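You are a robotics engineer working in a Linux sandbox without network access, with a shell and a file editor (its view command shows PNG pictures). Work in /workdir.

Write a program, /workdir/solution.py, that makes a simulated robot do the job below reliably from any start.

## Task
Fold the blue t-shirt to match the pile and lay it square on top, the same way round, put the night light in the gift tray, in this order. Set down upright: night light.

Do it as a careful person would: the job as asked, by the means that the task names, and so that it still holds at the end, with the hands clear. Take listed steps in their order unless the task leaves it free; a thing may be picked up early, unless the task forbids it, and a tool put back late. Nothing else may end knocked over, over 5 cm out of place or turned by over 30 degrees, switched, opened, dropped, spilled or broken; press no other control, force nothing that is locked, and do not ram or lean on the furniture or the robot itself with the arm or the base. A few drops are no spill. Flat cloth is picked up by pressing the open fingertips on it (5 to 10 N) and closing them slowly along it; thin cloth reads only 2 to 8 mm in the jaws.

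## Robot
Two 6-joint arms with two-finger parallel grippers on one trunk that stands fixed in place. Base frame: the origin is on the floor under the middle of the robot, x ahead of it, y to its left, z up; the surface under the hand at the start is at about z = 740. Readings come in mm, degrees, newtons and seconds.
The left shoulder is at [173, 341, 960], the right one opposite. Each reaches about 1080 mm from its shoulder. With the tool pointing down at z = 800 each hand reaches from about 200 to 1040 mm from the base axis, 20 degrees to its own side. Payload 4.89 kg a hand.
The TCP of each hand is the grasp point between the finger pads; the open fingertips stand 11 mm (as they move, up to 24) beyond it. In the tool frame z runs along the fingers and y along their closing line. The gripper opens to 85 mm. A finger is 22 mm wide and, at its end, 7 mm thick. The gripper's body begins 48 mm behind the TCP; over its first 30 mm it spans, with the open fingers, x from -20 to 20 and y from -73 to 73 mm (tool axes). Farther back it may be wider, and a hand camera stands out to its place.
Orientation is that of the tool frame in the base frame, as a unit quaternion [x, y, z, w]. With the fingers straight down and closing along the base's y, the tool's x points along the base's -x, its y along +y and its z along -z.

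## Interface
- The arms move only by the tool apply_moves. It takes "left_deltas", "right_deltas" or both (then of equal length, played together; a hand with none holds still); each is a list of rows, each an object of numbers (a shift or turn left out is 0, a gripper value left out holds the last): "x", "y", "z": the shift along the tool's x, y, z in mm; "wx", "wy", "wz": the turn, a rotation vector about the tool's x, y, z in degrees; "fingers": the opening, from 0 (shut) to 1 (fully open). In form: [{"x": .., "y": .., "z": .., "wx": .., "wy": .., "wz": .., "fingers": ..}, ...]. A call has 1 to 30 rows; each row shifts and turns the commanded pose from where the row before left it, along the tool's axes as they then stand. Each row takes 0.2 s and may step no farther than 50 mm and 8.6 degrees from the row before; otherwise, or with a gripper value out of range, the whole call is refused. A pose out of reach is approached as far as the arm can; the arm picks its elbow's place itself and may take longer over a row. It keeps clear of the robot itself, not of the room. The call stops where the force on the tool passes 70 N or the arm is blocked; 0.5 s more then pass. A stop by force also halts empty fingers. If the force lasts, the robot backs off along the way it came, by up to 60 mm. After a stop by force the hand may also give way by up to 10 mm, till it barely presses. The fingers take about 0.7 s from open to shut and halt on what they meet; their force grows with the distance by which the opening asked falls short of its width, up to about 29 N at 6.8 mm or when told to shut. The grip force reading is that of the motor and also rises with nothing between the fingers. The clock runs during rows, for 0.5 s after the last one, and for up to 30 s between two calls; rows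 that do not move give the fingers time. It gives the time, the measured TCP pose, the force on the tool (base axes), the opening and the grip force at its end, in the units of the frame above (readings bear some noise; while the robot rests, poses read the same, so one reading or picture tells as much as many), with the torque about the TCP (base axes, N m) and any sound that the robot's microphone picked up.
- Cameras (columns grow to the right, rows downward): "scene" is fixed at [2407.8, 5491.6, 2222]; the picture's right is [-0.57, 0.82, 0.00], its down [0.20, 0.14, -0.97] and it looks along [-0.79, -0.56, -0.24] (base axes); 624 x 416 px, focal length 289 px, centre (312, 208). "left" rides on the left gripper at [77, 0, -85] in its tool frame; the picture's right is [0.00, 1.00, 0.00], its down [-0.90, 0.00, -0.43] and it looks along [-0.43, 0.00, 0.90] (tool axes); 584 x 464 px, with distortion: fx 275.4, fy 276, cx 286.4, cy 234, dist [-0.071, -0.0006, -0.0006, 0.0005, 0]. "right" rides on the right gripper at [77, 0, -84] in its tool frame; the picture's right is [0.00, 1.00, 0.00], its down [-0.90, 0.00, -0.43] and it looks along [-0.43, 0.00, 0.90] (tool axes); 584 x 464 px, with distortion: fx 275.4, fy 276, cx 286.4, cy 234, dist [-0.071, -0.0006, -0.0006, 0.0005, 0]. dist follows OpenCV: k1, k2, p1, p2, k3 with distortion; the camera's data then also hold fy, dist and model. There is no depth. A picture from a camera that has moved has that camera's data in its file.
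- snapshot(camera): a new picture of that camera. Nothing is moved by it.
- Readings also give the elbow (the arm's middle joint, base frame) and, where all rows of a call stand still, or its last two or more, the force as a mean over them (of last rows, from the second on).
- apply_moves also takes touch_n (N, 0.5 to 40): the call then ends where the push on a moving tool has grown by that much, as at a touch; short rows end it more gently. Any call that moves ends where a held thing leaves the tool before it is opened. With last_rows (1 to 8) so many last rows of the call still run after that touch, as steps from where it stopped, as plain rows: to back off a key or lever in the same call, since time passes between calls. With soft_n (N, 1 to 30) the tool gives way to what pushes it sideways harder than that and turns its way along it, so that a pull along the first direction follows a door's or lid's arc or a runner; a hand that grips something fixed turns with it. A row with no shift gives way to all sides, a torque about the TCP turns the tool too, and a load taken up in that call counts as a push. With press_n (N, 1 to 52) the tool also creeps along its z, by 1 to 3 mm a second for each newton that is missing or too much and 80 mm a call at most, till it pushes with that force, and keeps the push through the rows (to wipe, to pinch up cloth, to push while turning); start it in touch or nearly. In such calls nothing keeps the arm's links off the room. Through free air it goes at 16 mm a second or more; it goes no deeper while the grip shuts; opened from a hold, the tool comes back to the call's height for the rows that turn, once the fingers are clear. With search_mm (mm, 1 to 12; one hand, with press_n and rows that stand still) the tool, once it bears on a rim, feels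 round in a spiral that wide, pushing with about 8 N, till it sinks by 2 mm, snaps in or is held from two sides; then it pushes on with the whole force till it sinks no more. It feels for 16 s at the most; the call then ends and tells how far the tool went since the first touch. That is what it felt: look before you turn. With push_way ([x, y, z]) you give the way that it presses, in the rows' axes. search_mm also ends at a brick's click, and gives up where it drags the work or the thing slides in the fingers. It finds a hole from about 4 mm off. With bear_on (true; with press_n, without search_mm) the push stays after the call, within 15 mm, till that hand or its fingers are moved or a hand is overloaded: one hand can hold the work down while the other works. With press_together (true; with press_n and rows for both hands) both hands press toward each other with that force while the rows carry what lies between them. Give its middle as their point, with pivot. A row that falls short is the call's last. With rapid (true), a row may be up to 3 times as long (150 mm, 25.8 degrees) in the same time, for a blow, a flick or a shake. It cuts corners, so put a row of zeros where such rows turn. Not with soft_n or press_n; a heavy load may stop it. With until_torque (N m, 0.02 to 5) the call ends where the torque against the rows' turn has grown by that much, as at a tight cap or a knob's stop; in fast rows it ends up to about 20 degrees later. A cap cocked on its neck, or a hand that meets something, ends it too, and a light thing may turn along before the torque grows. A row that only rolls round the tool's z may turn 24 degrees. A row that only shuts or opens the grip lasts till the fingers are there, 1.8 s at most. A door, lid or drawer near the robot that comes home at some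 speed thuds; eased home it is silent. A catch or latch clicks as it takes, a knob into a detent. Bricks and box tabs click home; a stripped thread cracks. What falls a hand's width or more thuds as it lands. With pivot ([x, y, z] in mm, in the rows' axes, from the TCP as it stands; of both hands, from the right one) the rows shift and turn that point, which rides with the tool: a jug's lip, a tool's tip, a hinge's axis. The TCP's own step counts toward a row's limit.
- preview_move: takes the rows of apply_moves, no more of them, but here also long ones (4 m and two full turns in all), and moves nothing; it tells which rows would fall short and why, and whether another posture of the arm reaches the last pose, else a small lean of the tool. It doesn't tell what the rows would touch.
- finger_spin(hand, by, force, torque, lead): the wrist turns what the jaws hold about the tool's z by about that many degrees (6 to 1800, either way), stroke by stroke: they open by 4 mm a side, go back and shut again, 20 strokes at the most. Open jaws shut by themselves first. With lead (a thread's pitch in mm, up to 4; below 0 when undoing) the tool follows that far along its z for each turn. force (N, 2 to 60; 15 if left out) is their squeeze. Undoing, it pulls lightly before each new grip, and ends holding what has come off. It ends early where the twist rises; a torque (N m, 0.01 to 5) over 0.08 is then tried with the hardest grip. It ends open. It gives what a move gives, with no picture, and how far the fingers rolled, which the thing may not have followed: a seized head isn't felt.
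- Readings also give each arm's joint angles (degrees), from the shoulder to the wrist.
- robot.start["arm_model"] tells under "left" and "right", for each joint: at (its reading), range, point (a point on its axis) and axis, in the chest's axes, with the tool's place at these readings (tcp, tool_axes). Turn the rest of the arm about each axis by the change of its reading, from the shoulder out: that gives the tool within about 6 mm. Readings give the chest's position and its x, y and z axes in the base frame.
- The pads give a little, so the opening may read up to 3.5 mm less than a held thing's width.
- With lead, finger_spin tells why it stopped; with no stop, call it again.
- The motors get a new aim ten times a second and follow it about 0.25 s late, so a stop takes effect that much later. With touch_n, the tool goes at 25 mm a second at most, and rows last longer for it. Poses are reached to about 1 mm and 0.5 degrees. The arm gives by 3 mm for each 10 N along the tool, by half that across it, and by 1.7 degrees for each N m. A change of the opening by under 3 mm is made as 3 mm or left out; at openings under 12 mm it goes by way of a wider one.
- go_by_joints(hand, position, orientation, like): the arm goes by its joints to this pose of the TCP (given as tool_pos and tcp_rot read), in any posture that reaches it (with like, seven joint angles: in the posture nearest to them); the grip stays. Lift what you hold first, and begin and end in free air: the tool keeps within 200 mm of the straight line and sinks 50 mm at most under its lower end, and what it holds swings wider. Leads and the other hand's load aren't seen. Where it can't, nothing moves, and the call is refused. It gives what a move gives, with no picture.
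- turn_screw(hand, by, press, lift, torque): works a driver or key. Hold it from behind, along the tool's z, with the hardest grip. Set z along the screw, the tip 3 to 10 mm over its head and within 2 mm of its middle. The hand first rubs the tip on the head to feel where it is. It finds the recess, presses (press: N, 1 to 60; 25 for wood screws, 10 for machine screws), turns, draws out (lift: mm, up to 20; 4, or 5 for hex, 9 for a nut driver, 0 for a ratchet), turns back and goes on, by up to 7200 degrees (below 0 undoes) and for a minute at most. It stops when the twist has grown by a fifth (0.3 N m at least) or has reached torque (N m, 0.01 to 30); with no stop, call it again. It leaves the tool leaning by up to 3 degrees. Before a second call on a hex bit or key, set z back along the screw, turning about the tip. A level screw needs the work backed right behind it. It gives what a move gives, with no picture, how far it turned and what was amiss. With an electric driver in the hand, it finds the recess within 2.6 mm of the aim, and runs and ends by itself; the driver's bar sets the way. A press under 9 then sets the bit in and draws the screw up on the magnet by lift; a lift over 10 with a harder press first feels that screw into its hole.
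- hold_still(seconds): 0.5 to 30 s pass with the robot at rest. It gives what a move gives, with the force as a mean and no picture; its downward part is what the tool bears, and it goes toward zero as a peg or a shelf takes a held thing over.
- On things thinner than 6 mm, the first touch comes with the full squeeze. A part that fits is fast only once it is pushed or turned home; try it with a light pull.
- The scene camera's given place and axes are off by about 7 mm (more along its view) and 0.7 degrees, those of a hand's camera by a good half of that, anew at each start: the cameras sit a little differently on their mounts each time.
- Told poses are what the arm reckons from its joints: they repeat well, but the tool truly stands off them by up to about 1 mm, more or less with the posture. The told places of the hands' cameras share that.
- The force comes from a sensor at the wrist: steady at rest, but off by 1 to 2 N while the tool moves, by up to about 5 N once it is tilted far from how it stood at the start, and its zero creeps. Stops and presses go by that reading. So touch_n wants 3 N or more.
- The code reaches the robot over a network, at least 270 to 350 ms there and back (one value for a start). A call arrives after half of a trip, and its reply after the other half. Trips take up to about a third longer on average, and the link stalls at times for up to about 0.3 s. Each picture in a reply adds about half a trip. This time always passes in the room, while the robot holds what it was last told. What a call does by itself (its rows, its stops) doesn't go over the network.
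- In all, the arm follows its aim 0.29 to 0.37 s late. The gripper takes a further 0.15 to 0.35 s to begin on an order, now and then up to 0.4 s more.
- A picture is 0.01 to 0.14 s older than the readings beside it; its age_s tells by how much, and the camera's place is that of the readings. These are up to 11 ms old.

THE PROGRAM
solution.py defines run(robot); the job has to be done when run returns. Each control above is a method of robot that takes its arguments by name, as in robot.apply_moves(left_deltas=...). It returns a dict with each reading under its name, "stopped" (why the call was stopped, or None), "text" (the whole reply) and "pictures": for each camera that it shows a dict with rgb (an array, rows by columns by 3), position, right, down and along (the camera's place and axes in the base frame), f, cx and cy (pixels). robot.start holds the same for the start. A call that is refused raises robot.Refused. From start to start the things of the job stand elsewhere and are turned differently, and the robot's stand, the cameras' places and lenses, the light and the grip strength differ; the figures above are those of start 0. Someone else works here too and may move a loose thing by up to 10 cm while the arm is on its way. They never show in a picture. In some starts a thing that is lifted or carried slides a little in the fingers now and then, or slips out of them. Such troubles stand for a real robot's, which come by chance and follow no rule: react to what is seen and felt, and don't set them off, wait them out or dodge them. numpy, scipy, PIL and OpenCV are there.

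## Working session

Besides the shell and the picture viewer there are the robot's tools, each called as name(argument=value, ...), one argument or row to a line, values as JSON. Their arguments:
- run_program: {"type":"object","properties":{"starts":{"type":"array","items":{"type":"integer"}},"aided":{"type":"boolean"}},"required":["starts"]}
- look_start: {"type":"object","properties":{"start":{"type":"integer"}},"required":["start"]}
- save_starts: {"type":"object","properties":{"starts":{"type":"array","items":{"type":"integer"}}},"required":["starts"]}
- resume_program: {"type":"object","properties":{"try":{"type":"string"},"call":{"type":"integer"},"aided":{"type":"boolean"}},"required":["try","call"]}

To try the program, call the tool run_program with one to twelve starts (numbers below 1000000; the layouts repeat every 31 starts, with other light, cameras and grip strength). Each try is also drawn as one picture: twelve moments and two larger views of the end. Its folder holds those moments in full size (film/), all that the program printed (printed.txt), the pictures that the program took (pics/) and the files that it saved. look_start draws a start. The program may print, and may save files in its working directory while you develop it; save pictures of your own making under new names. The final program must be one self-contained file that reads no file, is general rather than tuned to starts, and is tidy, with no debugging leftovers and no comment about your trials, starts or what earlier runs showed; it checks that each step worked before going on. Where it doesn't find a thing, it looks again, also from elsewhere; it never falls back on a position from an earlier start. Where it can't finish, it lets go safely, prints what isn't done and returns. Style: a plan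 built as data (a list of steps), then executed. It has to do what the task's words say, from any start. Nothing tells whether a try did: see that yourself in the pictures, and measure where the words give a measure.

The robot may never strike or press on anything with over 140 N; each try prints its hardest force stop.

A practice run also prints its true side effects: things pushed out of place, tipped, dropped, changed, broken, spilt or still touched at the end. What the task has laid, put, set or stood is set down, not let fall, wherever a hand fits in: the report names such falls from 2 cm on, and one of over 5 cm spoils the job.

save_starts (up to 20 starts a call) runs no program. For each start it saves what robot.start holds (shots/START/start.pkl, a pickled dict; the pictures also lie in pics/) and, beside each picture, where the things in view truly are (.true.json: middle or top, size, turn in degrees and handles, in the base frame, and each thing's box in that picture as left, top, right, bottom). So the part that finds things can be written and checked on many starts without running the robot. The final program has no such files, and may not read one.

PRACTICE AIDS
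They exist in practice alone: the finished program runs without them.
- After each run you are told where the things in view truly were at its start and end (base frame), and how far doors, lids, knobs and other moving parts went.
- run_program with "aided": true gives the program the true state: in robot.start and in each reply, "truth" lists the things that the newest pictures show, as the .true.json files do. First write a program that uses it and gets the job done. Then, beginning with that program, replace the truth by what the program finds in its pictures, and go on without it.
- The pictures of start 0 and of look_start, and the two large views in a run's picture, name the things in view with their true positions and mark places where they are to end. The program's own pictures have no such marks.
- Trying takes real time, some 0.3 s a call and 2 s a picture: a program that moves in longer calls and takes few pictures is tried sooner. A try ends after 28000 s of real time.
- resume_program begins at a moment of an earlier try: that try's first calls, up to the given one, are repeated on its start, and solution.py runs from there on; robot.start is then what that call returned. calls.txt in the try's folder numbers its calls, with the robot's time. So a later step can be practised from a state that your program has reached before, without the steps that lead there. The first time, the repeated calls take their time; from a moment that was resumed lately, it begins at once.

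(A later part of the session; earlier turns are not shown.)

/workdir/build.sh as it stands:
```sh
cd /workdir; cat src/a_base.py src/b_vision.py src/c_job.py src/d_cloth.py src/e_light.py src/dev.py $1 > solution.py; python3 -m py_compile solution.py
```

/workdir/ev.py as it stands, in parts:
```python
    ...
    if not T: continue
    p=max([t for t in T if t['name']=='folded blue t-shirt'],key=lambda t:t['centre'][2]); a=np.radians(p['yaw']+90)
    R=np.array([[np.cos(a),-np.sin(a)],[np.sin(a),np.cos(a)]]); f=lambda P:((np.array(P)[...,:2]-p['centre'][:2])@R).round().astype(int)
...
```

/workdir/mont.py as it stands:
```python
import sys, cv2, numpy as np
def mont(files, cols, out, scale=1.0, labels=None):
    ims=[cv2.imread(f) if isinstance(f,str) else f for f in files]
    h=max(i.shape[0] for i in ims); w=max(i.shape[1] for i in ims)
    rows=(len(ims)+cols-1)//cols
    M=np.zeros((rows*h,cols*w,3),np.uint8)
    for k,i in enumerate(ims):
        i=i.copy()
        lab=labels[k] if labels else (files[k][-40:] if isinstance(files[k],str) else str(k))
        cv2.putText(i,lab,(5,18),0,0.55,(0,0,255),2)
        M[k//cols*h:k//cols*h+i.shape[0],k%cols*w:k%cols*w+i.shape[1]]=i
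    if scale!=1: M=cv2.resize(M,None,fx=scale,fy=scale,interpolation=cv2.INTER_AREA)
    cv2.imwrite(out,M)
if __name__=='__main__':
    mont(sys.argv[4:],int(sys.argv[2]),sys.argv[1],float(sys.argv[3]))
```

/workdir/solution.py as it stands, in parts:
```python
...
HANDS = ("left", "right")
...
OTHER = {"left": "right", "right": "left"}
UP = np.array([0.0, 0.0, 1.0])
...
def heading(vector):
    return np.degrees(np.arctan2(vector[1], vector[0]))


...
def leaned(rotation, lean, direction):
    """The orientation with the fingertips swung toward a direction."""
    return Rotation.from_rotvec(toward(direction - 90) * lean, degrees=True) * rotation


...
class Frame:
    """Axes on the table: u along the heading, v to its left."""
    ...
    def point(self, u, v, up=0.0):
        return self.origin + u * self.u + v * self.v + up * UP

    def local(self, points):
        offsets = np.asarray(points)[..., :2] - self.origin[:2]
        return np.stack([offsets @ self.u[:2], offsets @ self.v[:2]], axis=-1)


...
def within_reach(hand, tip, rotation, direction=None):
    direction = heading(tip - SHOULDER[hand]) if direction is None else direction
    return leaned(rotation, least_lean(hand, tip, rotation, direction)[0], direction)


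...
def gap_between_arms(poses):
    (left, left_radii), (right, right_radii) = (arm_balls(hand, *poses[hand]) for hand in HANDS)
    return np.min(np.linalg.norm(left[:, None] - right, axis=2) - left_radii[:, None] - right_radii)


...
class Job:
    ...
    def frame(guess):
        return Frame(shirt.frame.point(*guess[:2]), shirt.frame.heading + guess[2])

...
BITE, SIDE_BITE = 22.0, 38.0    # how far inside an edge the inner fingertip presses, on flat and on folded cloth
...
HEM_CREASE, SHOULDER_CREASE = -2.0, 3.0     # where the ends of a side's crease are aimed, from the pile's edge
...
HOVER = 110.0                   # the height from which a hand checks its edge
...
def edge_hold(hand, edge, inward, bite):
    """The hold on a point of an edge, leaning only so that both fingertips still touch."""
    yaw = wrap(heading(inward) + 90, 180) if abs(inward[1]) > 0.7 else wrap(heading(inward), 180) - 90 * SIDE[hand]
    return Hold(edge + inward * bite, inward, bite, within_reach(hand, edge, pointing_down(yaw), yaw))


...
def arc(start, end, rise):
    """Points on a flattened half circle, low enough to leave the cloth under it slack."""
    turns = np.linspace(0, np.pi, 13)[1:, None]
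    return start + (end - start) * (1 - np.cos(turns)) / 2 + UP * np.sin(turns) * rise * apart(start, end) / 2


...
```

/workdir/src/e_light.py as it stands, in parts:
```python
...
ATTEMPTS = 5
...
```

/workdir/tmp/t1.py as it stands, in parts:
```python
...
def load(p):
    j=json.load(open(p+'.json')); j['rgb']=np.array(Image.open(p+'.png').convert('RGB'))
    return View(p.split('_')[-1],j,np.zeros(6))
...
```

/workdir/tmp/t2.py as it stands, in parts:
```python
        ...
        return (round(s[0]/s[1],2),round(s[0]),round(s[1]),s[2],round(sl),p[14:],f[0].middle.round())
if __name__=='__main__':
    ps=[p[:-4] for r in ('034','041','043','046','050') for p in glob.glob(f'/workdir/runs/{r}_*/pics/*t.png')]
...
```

View /workdir/tmp/m1.png

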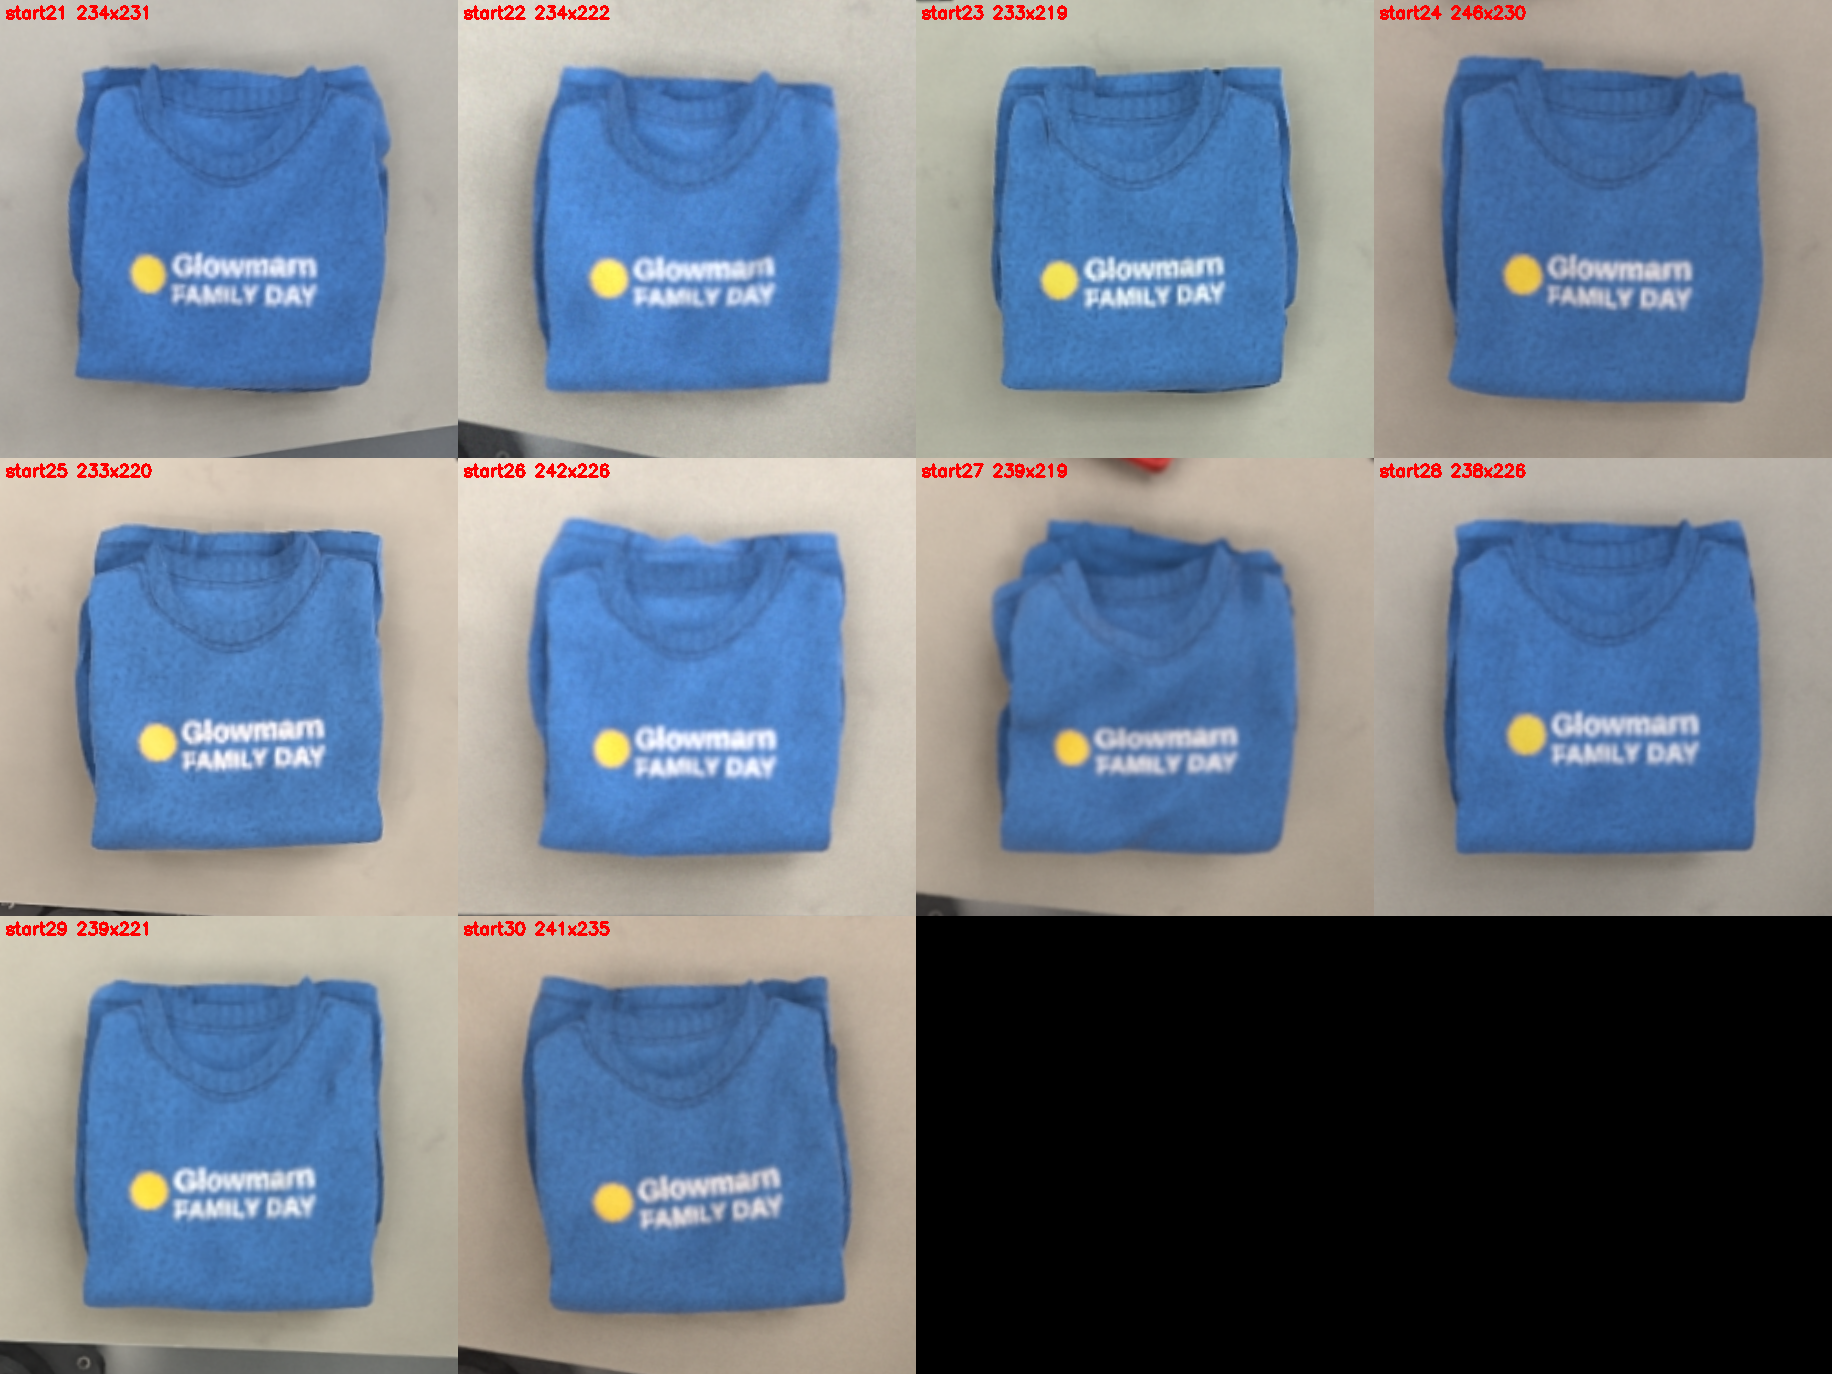

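View /workdir/runs/058_start27/film.png

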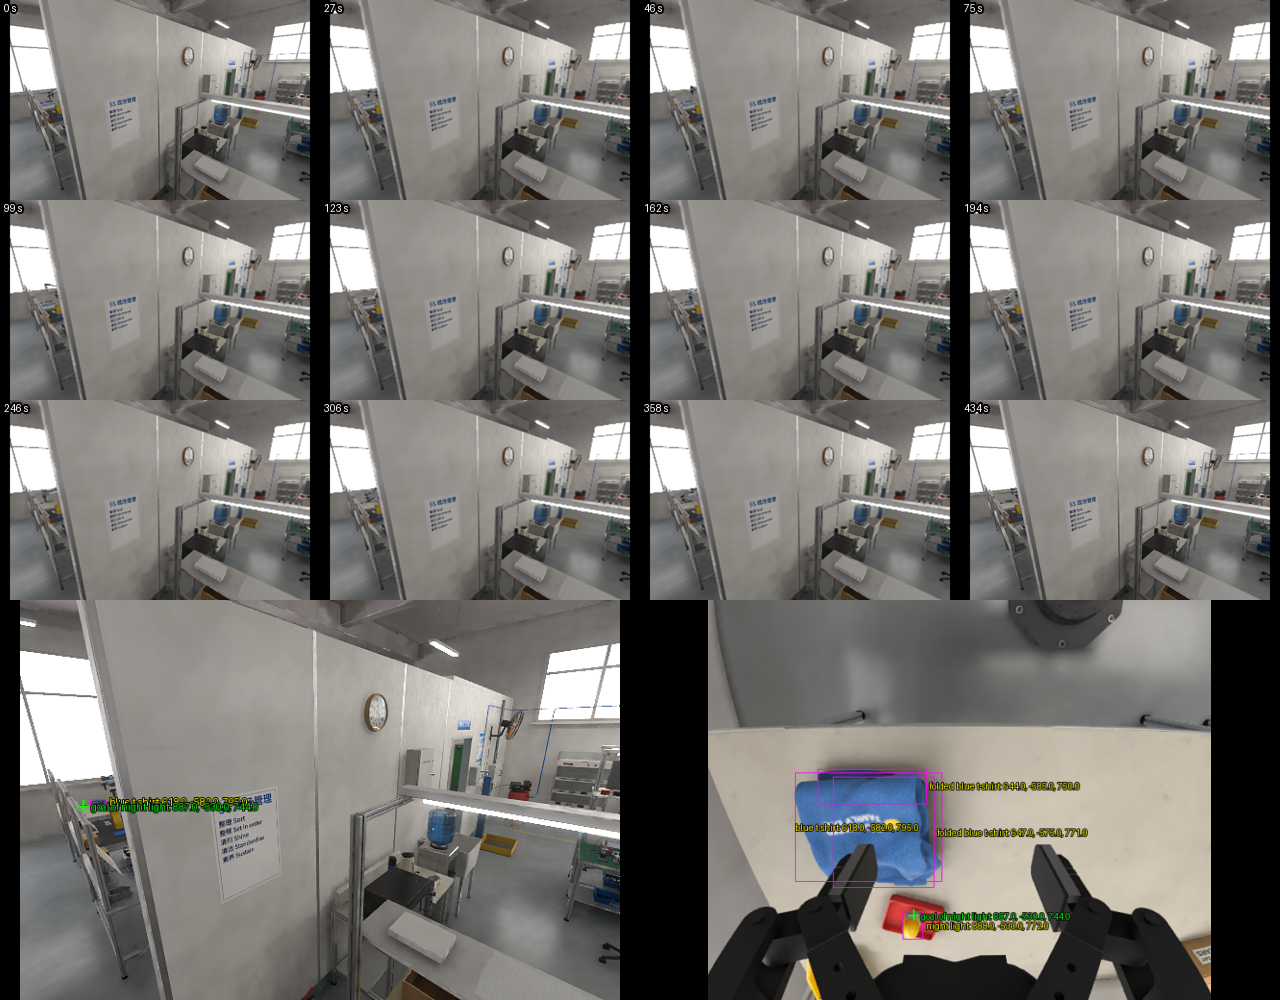

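```bash
cd /workdir && cat dry2.py; ls shots | tr '\n' ' '; ls shots/0
```

```text
"""kinematic dry run with a crude renderer"""
import sys,os,json,pickle,viz
src=open('solution.py').read().replace("open('trace.txt','w')","open('tmp/drytrace.txt','w')"); exec(src)
class Fake:
    class Refused(Exception): pass
    def __init__(s,L):
        s.L=L; s.start={k:v for k,v in L['start'].items() if k!='pictures'}; s.st=dict(s.start); s.t=0; s.stage=0; s.held=None; s.worst=[1e9,0]; s.calls=0; s.j7=dict(left=0,right=0); s.jr=dict(left=[0,0],right=[0,0])
    def apply_moves(s,**k):
        s.calls+=1
        for h in HANDS:
            rows=k.get(h+'_deltas') or []
            assert len(rows)<=30
            p=np.array(s.st[h+'_tool_pos']); R=Rotation.from_quat(s.st[h+'_tcp_rot'])
            for r in rows:
                d=np.array([r.get(a,0) for a in 'xyz']); w=np.array([r.get('w'+a,0) for a in 'xyz'])
                assert np.linalg.norm(d)<=50 and (np.linalg.norm(w)<=8.6 or (abs(w[:2]).max()==0 and abs(w[2])<=24)),(d,w)
                p=p+R.apply(d); R=R*Rotation.from_rotvec(w,degrees=True)
                z=R.apply(UP); w1,w2,w3=wrist(h,p+z*TIP,z); lk=unit(w3-w2); mx=-R.apply([1,0,0])
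                j7=SIDE[h]*np.degrees(np.arctan2(np.cross(lk,mx)@-z,lk@mx)); s.j7[h]=s.j7[h]+wrap(j7-s.j7[h]); s.jr[h]=[min(s.jr[h][0],s.j7[h]),max(s.jr[h][1],s.j7[h])]
                if 'fingers' in r:
                    tip=p+R.apply(UP*TIP)
                    s.st[h+'_grip_width']=max(r['fingers']*85,3)
                    if r['fingers']==0 and apart(tip,s.L['light'])<15: s.held=h; s.st[h+'_grip_width']=40
                    elif s.held==h: s.held=None
            if k.get('press_n',0)>6 and rows: p=p-UP*(p+R.apply(UP*TIP)-740)[2]
            s.st[h+'_tool_pos']=p; s.st[h+'_tcp_rot']=R.as_quat()
            if s.held==h: s.L['light']=at_height(p+R.apply(UP*TIP),776)
        s.t+=.2*max(len(k.get(h+'_deltas') or []) for h in HANDS)+1
        s.st.update(time_s=s.t,stopped=None); return dict(s.st)
    def snapshot(s,camera):
        if camera=='scene': return
        h=camera; p=np.array(s.st[h+'_tool_pos']); R=Rotation.from_quat(s.st[h+'_tcp_rot']); L=s.L
        c=dict(position=p+R.apply([77,0,-85]),right=R.apply([0,1,0]),down=R.apply(unit(np.array([-.9,0,-.43]))),along=R.apply(unit(np.array([-.43,0,.9]))),f=275.4,fy=276,cx=286.4,cy=234,dist=np.zeros(5))
        U,V=np.meshgrid(np.arange(584),np.arange(464)); W=((U-286.4)/275.4)[...,None]*c['right']+((V-234)/276)[...,None]*c['down']+c['along']
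        im=np.zeros((464,584,3),'u1')+np.array([190,180,165],'u1')
        def poly(F,pts,z,col):
            P=F.local(c['position']+W*((z-c['position'][2])/np.minimum(W[...,2:],-1e-3)))
            m=np.zeros((1400,1400),'u1'); cv2.fillPoly(m,[np.round(np.array(pts)+700).astype('i4')],1)
            im[cv2.remap(m,(P[...,0]+700).astype('f4'),(P[...,1]+700).astype('f4'),0)>0]=col
        rect=lambda a,b:[(a/2,b/2),(a/2,-b/2),(-a/2,-b/2),(-a/2,b/2)]
        op=[(0,182),(295,182),(283,220),(386,274),(452,145),(498,57),(484,0)]; fo=[(0,107),(470,107),(498,57),(484,0)]
        B=(77,125,184)
        if s.stage<3: poly(L['shirt'],(op if s.stage<2 else fo)+[(u,-v) for u,v in (op if s.stage<1 else fo)[::-1]],743,B)
        elif s.stage==3: poly(s.pack,rect(242,214),754,B)
        poly(L['pile'],rect(240,215),762,B); poly(L['tray'],rect(130,110),760,(200,40,40))
        poly(Frame(L['light'],0),[(20*np.cos(a),20*np.sin(a)) for a in np.arange(0,6.3,.2)],776,(240,210,50))
        im[400:]=20
        c['rgb']=im; return dict(pictures={h:c})
def layout(n):
    T=[]
    for c in ('left','right','scene'): T+=json.load(open(f'shots/{n%16}/pics/000_{c}.true.json'))['things']
    g=lambda k:[t for t in T if t['name']==k][0]
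    sh=g('blue t-shirt'); c=np.array(sh['own_corners']); o=at_height((c[0]+c[1])/2,740); p=g('folded blue t-shirt'); t=g('works tray') if n%16!=11 else dict(top=[880.,-430,744],yaw=-90)
    L=dict(shirt=Frame(o,heading(np.array(sh['neck'])-o)),pile=Frame(np.array(p['centre']),p['yaw']+90),tray=Frame(np.array(t['top']),t['yaw']),light=np.array(g('night light')['centre']) if n%16!=12 else np.array([800.,300,768]),start=pickle.load(open(f'shots/{n%16}/start.pkl','rb')))
    if n>=16:
        r=np.random.default_rng(n); d=np.array([r.uniform(-25,25),r.uniform(-35,35),0])
        for k in('shirt','pile','tray'): L[k]=Frame(L[k].origin+d+np.array([*r.uniform(-10,10,2),0]),L[k].heading+r.uniform(-5,5))
        L['light']=L['light']+d
    return L
level_of=lambda *a:775.
collar_end=lambda v,b:1 if abs(wrap(b.frame.heading))<90 else -1
check_laid=lambda j:None
for _s in PLAN:
    if _s.act is lay_on_pile: _s.check=None
fit_mounts=lambda *a:({h:np.zeros(6) for h in HANDS},1)
_perform=attempt
def attempt(job,step):
    F=job.robot; chk=step.check
    def check(job,*a):
        if step.act is fold_side: F.stage=1 if a[0]<0 else 2
        if step.act in(fold_in_half,turn_pack): F.stage=3; F.pack=job.pack.frame
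        if step.act is lay_on_pile: F.stage=4
        if chk: chk(job,*a)
    return _perform(job,Step(step.name,step.act,check,step.arguments))
ATTEMPTS=1
Arms.bear_down=lambda s,f:s.shift(dict.fromkeys(HANDS,-UP*10))
_gap=gap_between_arms
def gap_between_arms(p):
    g=_gap(p); st=sys._getframe(1)
    if st.f_code.co_name=='route' and g<R.worst[0]: R.worst=[g,[f.function for f in _inspect.stack()[3:5]]]
    return g
for n in map(int,sys.argv[1:]):
    R=Fake(layout(n)); print(n,end=' ',flush=True); t=_time.time(); run(R); print('     gap %.0f t %.0f calls %d cpu %.0f'%(R.worst[0],R.t,R.calls,_time.time()-t),R.worst[1],{h:np.round(v) for h,v in R.jr.items()})
0 1 10 11 12 13 14 15 2 3 4 5 6 7 8 9 pics
start.pkl
```

save_starts(
  starts=[21,22,23,24,25,26,27,28,29,30],
)

```text
shots/21: start.pkl, pics/000_scene.true.json, pics/000_right.true.json, pics/000_left.true.json
shots/22: start.pkl, pics/000_scene.true.json, pics/000_right.true.json, pics/000_left.true.json
shots/23: start.pkl, pics/000_scene.true.json, pics/000_right.true.json, pics/000_left.true.json
shots/24: start.pkl, pics/000_scene.true.json, pics/000_right.true.json, pics/000_left.true.json
shots/25: start.pkl, pics/000_scene.true.json, pics/000_right.true.json, pics/000_left.true.json
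shots/26: start.pkl, pics/000_scene.true.json, pics/000_right.true.json, pics/000_left.true.json
shots/27: start.pkl, pics/000_scene.true.json, pics/000_right.true.json, pics/000_left.true.json
shots/28: start.pkl, pics/000_scene.true.json, pics/000_right.true.json, pics/000_left.true.json
shots/29: start.pkl, pics/000_scene.true.json, pics/000_right.true.json, pics/000_left.true.json
shots/30: start.pkl, pics/000_scene.true.json, pics/000_right.true.json, pics/000_left.true.json
```

save_starts(
  starts=[16,17,18,19,20],
)

```text
shots/16: start.pkl, pics/000_scene.true.json, pics/000_right.true.json, pics/000_left.true.json
shots/17: start.pkl, pics/000_scene.true.json, pics/000_right.true.json, pics/000_left.true.json
shots/18: start.pkl, pics/000_scene.true.json, pics/000_right.true.json, pics/000_left.true.json
shots/19: start.pkl, pics/000_scene.true.json, pics/000_right.true.json, pics/000_left.true.json
shots/20: start.pkl, pics/000_scene.true.json, pics/000_right.true.json, pics/000_left.true.json
```

```bash
cd /workdir && python3 - <<'E'
s=open('dry2.py').read()
s=s.replace('n%16','n%31').replace('n>=16','n>=31')
s=s.replace("t=g('works tray') if n%31!=11 else dict(top=[880.,-430,744],yaw=-90)","t=g('works tray') if any(t['name']=='works tray' for t in T) else dict(top=[880.,-430,744],yaw=-90)")
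s=s.replace("if n%31!=12 else","if any(t['name']=='night light' for t in T) else")
s=s.replace("p=g('folded blue t-shirt')","p=max([t for t in T if t['name']=='folded blue t-shirt'],key=lambda t:t['centre'][2])")
open('dry2.py','w').write(s)
E
bash build.sh; nproc; (for n in $(seq 0 30); do echo $n; done | xargs -P 4 -n 8 python3 dry2.py) 2>&1 | paste - - | cut -c1-170 | sort -n
```

```text
2
Done.	     gap 51 t 372 calls 162 cpu 22 ['sweep_up', 'pinch'] {'left': array([-148.,   67.]), 'right': array([-125.,  127.])}
Done.	     gap 64 t 372 calls 164 cpu 17 ['sweep_up', 'pinch'] {'left': array([-157.,  107.]), 'right': array([-116.,  132.])}
Done.	     gap 64 t 374 calls 164 cpu 18 ['sweep_up', 'pinch'] {'left': array([-155.,  110.]), 'right': array([-119.,  128.])}
1 Done.	     gap 57 t 378 calls 166 cpu 27 ['sweep_up', 'pinch'] {'left': array([-164.,  101.]), 'right': array([-115.,  140.])}
2 Done.	     gap 50 t 355 calls 155 cpu 29 ['sweep_up', 'pinch'] {'left': array([-165.,  103.]), 'right': array([-114.,  131.])}
3 Done.	     gap 57 t 359 calls 153 cpu 20 ['sweep_up', 'pinch'] {'left': array([-144.,   86.]), 'right': array([-129.,  118.])}
4 Done.	     gap 54 t 379 calls 167 cpu 36 ['sweep_up', 'pinch'] {'left': array([-163.,  102.]), 'right': array([-115.,  131.])}
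5 Done.	     gap 46 t 360 calls 153 cpu 30 ['sweep_up', 'pinch'] {'left': array([-142.,   86.]), 'right': array([-132.,  117.])}
6 Done.	     gap 56 t 352 calls 153 cpu 22 ['sweep_up', 'pinch'] {'left': array([-143.,   56.]), 'right': array([-129.,  122.])}
7 Done.	     gap 52 t 352 calls 153 cpu 30 ['sweep_up', 'pinch'] {'left': array([-151.,   48.]), 'right': array([-122.,  128.])}
9 Done.	     gap 64 t 356 calls 153 cpu 40 ['sweep_up', 'pinch'] {'left': array([-153.,   43.]), 'right': array([-121.,  131.])}
10 Done.	     gap 64 t 355 calls 153 cpu 20 ['sweep_up', 'pinch'] {'left': array([-146.,   50.]), 'right': array([-127.,  130.])}
11 Done.	     gap 57 t 370 calls 162 cpu 34 ['sweep_up', 'pinch'] {'left': array([-148.,   50.]), 'right': array([-124.,  124.])}
12 Done.	     gap 63 t 357 calls 155 cpu 32 ['sweep_up', 'pinch'] {'left': array([-158.,  107.]), 'right': array([-119.,  130.])}
13 Done.	     gap 50 t 359 calls 155 cpu 32 ['sweep_up', 'pinch'] {'left': array([-154.,  110.]), 'right': array([-121.,  128.])}
14 Done.	     gap 50 t 357 calls 153 cpu 27 ['sweep_up', 'pinch'] {'left': array([-144.,   86.]), 'right': array([-131.,  126.])}
15 Done.	     gap 49 t 384 calls 168 cpu 33 ['sweep_up', 'pinch'] {'left': array([-155.,  107.]), 'right': array([-122.,  133.])}
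16 24 8 0 Done.	     gap 54 t 360 calls 155 cpu 34 ['sweep_up', 'pinch'] {'left': array([-161.,  105.]), 'right': array([-119.,  133.])}
17 Done.	     gap 58 t 358 calls 155 cpu 43 ['sweep_up', 'pinch'] {'left': array([-161.,  106.]), 'right': array([-116.,  133.])}
18 Done.	     gap 64 t 358 calls 155 cpu 37 ['sweep_up', 'pinch'] {'left': array([-158.,  107.]), 'right': array([-117.,  129.])}
19 Done.	     gap 64 t 356 calls 155 cpu 32 ['sweep_up', 'pinch'] {'left': array([-156.,  109.]), 'right': array([-117.,  134.])}
20 Done.	     gap 54 t 353 calls 153 cpu 29 ['sweep_up', 'pinch'] {'left': array([-150.,   49.]), 'right': array([-122.,  126.])}
21 Done.	     gap 64 t 357 calls 153 cpu 24 ['sweep_up', 'pinch'] {'left': array([-151.,   48.]), 'right': array([-124.,  122.])}
22 Done.	     gap 63 t 370 calls 159 cpu 25 ['sweep_up', 'pinch'] {'left': array([-154.,  109.]), 'right': array([-121.,  126.])}
23 Done.	     gap 64 t 356 calls 153 cpu 12 ['sweep_up', 'pinch'] {'left': array([-148.,   58.]), 'right': array([-125.,  129.])}
25 Done.	     gap 52 t 358 calls 155 cpu 34 ['sweep_up', 'pinch'] {'left': array([-155.,  110.]), 'right': array([-121.,  130.])}
26 Done.	     gap 55 t 359 calls 153 cpu 25 ['sweep_up', 'pinch'] {'left': array([-148.,   86.]), 'right': array([-126.,  120.])}
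27 Done.	     gap 58 t 358 calls 155 cpu 30 ['sweep_up', 'pinch'] {'left': array([-155.,  109.]), 'right': array([-120.,  127.])}
28 Done.	     gap 56 t 366 calls 156 cpu 32 ['sweep_up', 'pinch'] {'left': array([-153.,  110.]), 'right': array([-120.,  124.])}
29 Done.	     gap 60 t 357 calls 155 cpu 15 ['sweep_up', 'pinch'] {'left': array([-156.,  109.]), 'right': array([-119.,  130.])}
30 Done.	     gap 47 t 374 calls 162 cpu 21 ['sweep_up', 'pinch'] {'left': array([-151.,   86.]), 'right': array([-123.,  126.])}
```

```bash
cd /workdir && head -100 runs/058_start23/calls.txt | tr '\n' ';'; echo; python3 - <<'E'
import cv2,glob,json
from mont import mont
fs=sorted(glob.glob('runs/058_start23/pics/*t.png'))
fs=[f for f in fs if '/000_' not in f][10:34]
for f in fs: 
    j=json.load(open(f[:-4]+'.json')); print(f[-13:],[round(x) for x in j['position']],end='; ')
mont([cv2.imread(f) for f in fs],6,'tmp/m1.png',0.55,labels=[f[-13:] for f in fs])
E
```

```text
1 1.9 s apply_moves;2 2.3 s snapshot;3 2.8 s snapshot;4 5.9 s apply_moves;5 9.0 s apply_moves;6 9.3 s snapshot;7 12.8 s apply_moves;8 13.2 s snapshot;9 18.6 s apply_moves;10 21.9 s apply_moves;11 22.2 s snapshot;12 25.7 s apply_moves;13 26.0 s snapshot;14 32.5 s apply_moves;15 32.9 s snapshot;16 34.9 s apply_moves;17 35.2 s snapshot;18 38.6 s apply_moves;19 39.0 s snapshot;20 41.5 s apply_moves;21 41.8 s snapshot;22 42.3 s snapshot;23 45.2 s apply_moves;24 48.0 s apply_moves;25 48.4 s snapshot;26 49.9 s apply_moves;27 50.2 s snapshot;28 53.6 s apply_moves;29 56.8 s apply_moves;30 57.2 s snapshot;31 60.8 s apply_moves;32 65.1 s apply_moves;33 65.4 s snapshot;34 66.0 s snapshot;35 67.8 s apply_moves;36 70.9 s apply_moves;37 73.8 s apply_moves;38 76.1 s apply_moves;39 77.8 s apply_moves;40 79.0 s apply_moves;41 80.3 s apply_moves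;42 81.9 s apply_moves;43 83.7 s apply_moves;44 85.6 s apply_moves;45 89.6 s apply_moves;46 92.7 s apply_moves;47 93.1 s snapshot;48 96.7 s apply_moves;49 101.3 s apply_moves;50 101.7 s snapshot;51 102.2 s snapshot;52 104.0 s apply_moves;53 107.0 s apply_moves;54 109.8 s apply_moves;55 112.2 s apply_moves;56 113.8 s apply_moves;57 115.0 s apply_moves;58 116.3 s apply_moves;59 118.0 s apply_moves;60 119.6 s apply_moves;61 121.4 s apply_moves;62 125.5 s apply_moves;63 128.5 s apply_moves;64 128.8 s snapshot;65 132.6 s apply_moves;66 136.9 s apply_moves;67 137.2 s snapshot;68 137.8 s snapshot;69 139.6 s apply_moves;70 142.7 s apply_moves;71 145.5 s apply_moves;72 147.8 s apply_moves;73 149.4 s apply_moves;74 150.7 s apply_moves;75 151.9 s apply_moves;76 153.7 s apply_moves;77 155.4 s apply_moves;78 157.2 s apply_moves;79 161.5 s apply_moves;80 164.6 s apply_moves;81 164.9 s snapshot;82 168.7 s apply_moves;83 173.0 s apply_moves;84 173.3 s snapshot;85 173.8 s snapshot;86 175.6 s apply_moves;87 178.7 s apply_moves;88 181.6 s apply_moves;89 183.9 s apply_moves;90 185.6 s apply_moves;91 189.0 s apply_moves;92 190.7 s apply_moves;93 191.9 s apply_moves;94 193.5 s apply_moves;95 197.3 s apply_moves;96 200.6 s apply_moves;97 201.0 s snapshot;98 202.6 s apply_moves;99 202.9 s snapshot;100 206.5 s apply_moves;
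028_right.png [485, -241, 1288]; /032_left.png [766, 311, 1035]; /034_left.png [770, 313, 1035]; 039_right.png [587, -125, 1344]; 043_right.png [773, -315, 956]; /044_left.png [419, -239, 955]; 061_right.png [586, -124, 1343]; 065_right.png [771, -320, 956]; /066_left.png [414, -245, 958]; 083_right.png [587, -128, 1342]; 087_right.png [773, -327, 955]; /088_left.png [419, -252, 959]; 104_right.png [586, -134, 1343]; 108_right.png [774, -328, 954]; /109_left.png [421, -256, 956]; 124_right.png [586, -136, 1344]; 126_right.png [585, -135, 1344]; /129_left.png [746, 200, 956]; 130_right.png [401, 93, 954]; 145_right.png [585, -139, 1343]; 147_right.png [584, -140, 1344]; /150_left.png [455, 77, 957]; 151_right.png [479, -234, 956]; /159_left.png [597, 90, 1018]; 
```

View /workdir/tmp/m1.png

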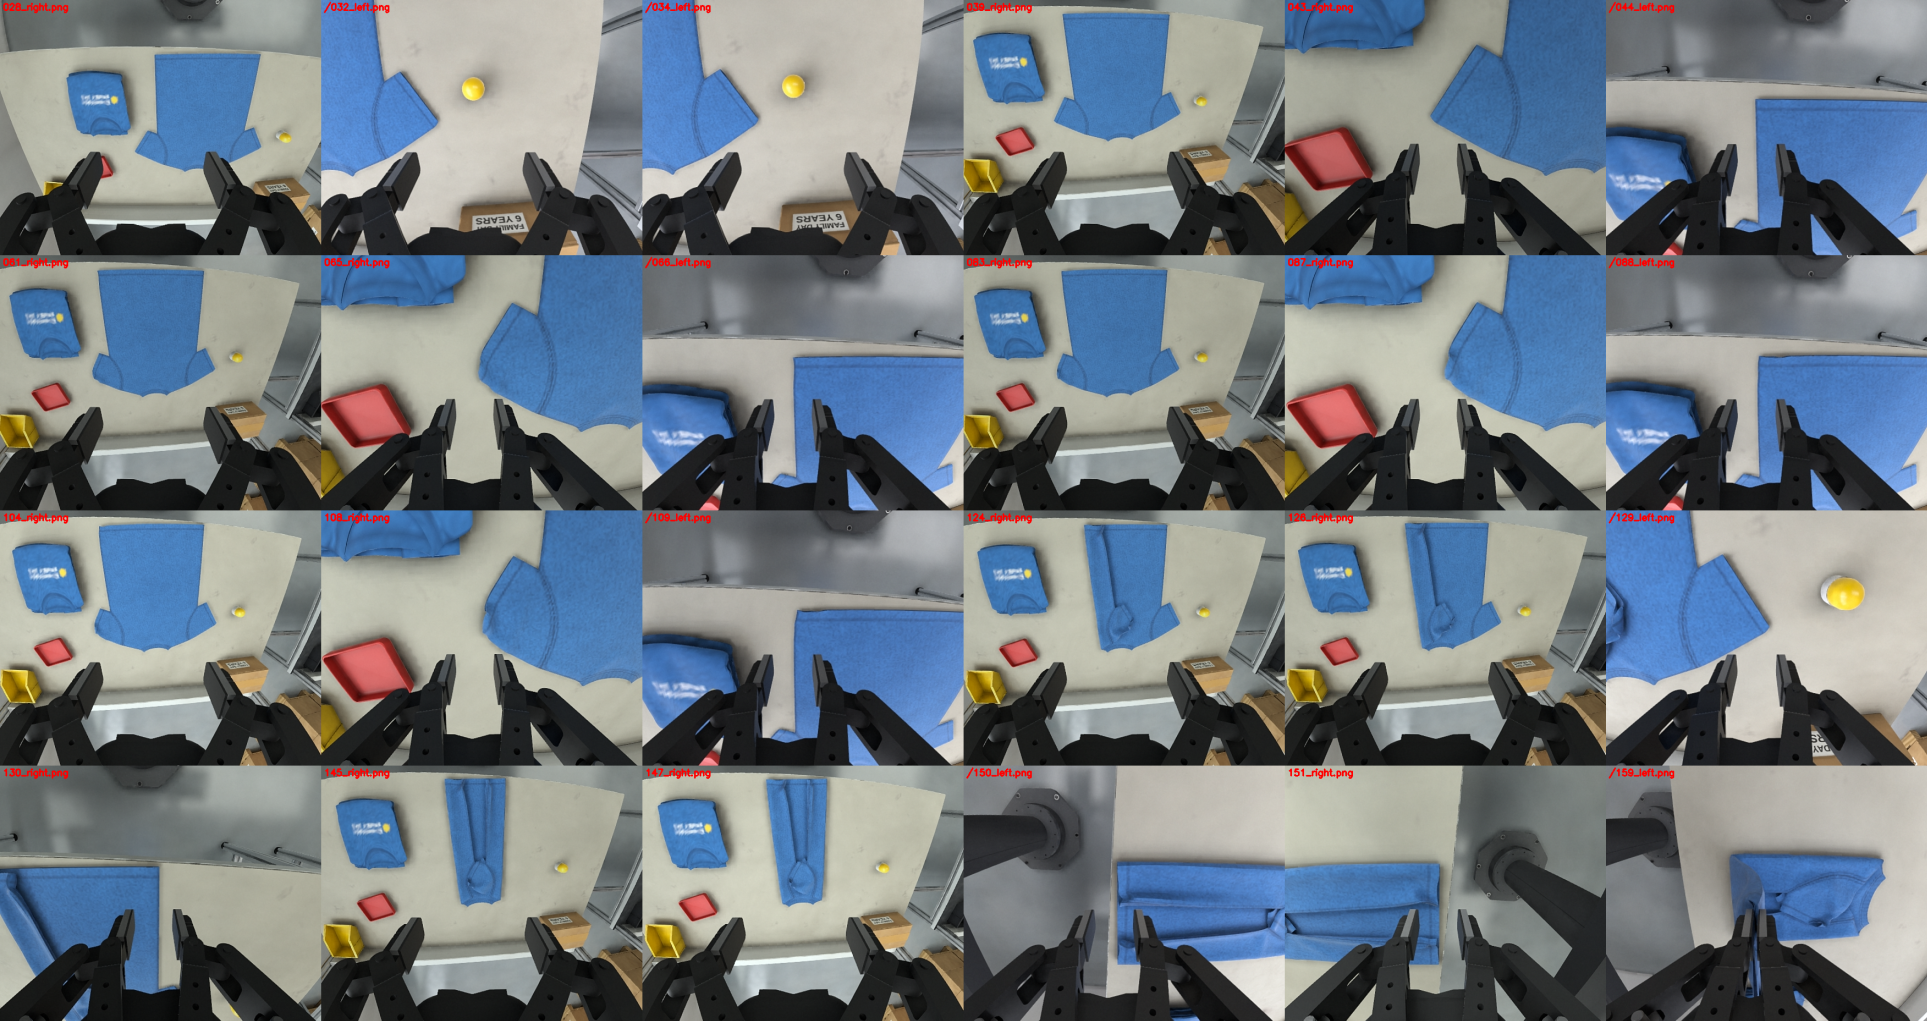

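```bash
cd /workdir && cat > t11.py <<'E'
import sys
exec(open('solution.py').read().replace("open('trace.txt','w')","open('tmp/drytrace.txt','w')"))
def plan(frame,side,tipuv=(386.,274.),hw=182.,W=217.):
    far="left" if side>0 else "right"; inward=-side*frame.v
    sleeve, side_seam = np.array(tipuv) - [4, 4], (20, hw)
    holds = {hand: edge_hold(hand, frame.point(u, side * v), inward, bite)
             for hand, (u, v), bite in ((far, sleeve, BITE + 6), (OTHER[far], side_seam, BITE))}
    n=0
    for _ in range(5):
        if gap_between_arms({hand: (hold.spot + UP * HOVER, hold.grip) for hand, hold in holds.items()}) < 50:
            holds[far].grip = leaned(holds[far].grip, 5, frame.heading); n+=1
    ways = {}
    for hand, crease, height, lean in ((far, SHOULDER_CREASE, 20, 0), (OTHER[far], HEM_CREASE, 15, 30)):
        hold = holds[hand]
        u, v = frame.local(hold.spot)
        points = arc(hold.spot + UP * 6, frame.point(u, side * (W + 2 * crease) - v, height), 0.75)
        ways[hand] = [(tip, leaned(hold.grip, lean * share, heading(-inward)))
                      for tip, share in zip(points, np.linspace(0, 1, len(points)))]
    g=[gap_between_arms({h:(ways[h][k][0],within_reach(h,*ways[h][k])) for h in HANDS}) for k in range(12)]
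    return n,np.round(g).astype(int)
if __name__=='__main__':
  for y in (-70,-65,-60,-55,-50):
    for h in (1,2,3):
        print(y,h,*plan(Frame(np.array([467.,y,740]),h),-1))
E
python3 t11.py; grep -h "heading=" runs/052_start19/trace.txt | head -4
```

```text
-70 1 0 [ 91  98 104 109 113 116 118 121 124 129 135 144]
-70 2 1 [103 111 118 124 128 132 135 137 140 144 150 157]
-70 3 1 [102 109 115 120 125 128 131 134 137 141 146 154]
-65 1 0 [ 92  99 105 109 113 116 119 121 125 129 136 145]
-65 2 0 [ 90  96 101 105 109 112 115 117 120 125 132 140]
-65 3 1 [102 109 116 121 125 129 132 134 137 141 147 154]
-60 1 0 [ 93 100 105 110 114 117 119 122 125 130 136 145]
-60 2 0 [ 90  96 101 106 110 113 115 118 121 125 132 141]
-60 3 1 [103 110 116 121 126 129 132 135 138 142 147 155]
-55 1 0 [ 93 101 106 111 115 118 120 122 126 130 137 146]
-55 2 0 [ 91  97 102 107 110 113 116 118 121 126 132 141]
-55 3 1 [104 110 117 122 126 130 133 135 138 142 148 156]
-50 1 0 [ 94 101 107 111 115 118 121 123 126 131 137 146]
-50 2 0 [ 91  97 103 107 111 114 116 119 122 126 133 142]
-50 3 1 [104 111 117 123 127 130 133 136 139 143 148 156]
   pile Box(([ 590.9, -397.4,  774. ]), heading=9.6), length=242.6, width=218.9, outline=None)
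   ([452.5,  55.5, 740. ]), heading=7.4) 497.6 181.8 [378.  280.5]
   ([452.5,  55.5, 740. ]), heading=7.4)
   ([451.5,  45.1, 740. ]), heading=7.9)
```

```bash
cd /workdir && cat > x12.py <<'E'

PLAN=PLAN[:3]; ATTEMPTS=2
E
bash build.sh x12.py
```

```text
(no output)
```

run_program(
  starts=[23],
  aided=true,
)

```text
start 23: the program ran to its end; ended at 128 s after 62 calls; force stops 0; side effects: none; picture: runs/061_start23/film.png
truly, at the start (base frame, mm): blue t-shirt middle [727.0, -50.0, 742.0], its own corners (two of the hem, then the upper outer ends) [[474.0, -242.0, 742.0], [461.0, 122.0, 742.0], [843.0, 229.0, 743.0], [864.0, -319.0, 743.0]], the middle of its top edge [951.0, -41.0, 742.0], 100% lying open; night light middle [770.0, 308.0, 768.0], turned 178.0 degrees; works tray top [947.0, -510.0, 744.0], turned -73.0 degrees; folded blue t-shirt middle [649.0, -440.0, 771.0], turned -88.0 degrees; folded blue t-shirt middle [647.0, -447.0, 750.0], turned -91.0 degrees
truly, at the end (base frame, mm): blue t-shirt middle [727.0, -60.0, 742.0], its own corners (two of the hem, then the upper outer ends) [[477.0, -250.0, 742.0], [460.0, 110.0, 742.0], [842.0, 220.0, 742.0], [863.0, -313.0, 748.0]], the middle of its top edge [950.0, -51.0, 742.0], 100% lying open; night light middle [770.0, 308.0, 768.0], turned 178.0 degrees; works tray top [947.0, -510.0, 744.0], turned -73.0 degrees; folded blue t-shirt middle [649.0, -440.0, 771.0], turned -88.0 degrees; folded blue t-shirt middle [647.0, -447.0, 750.0], turned -91.0 degrees
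fold the right side in: the arms would meet
fold the right side in: the arms would meet
Not done: fold the right side in
```

```bash
cd /workdir && awk '/== fold/{p=1} p' runs/059_start23/trace.txt | cut -c1-190; grep -c MISSED runs/0[345]*/trace.txt | grep -v ":0"
```

```text
runs/032_start38/trace.txt:1
runs/041_start100/trace.txt:1
runs/043_start48/trace.txt:1
runs/052_start19/trace.txt:1awk: fatal: cannot open file `runs/059_start23/trace.txt' for reading: No such file or directory
```

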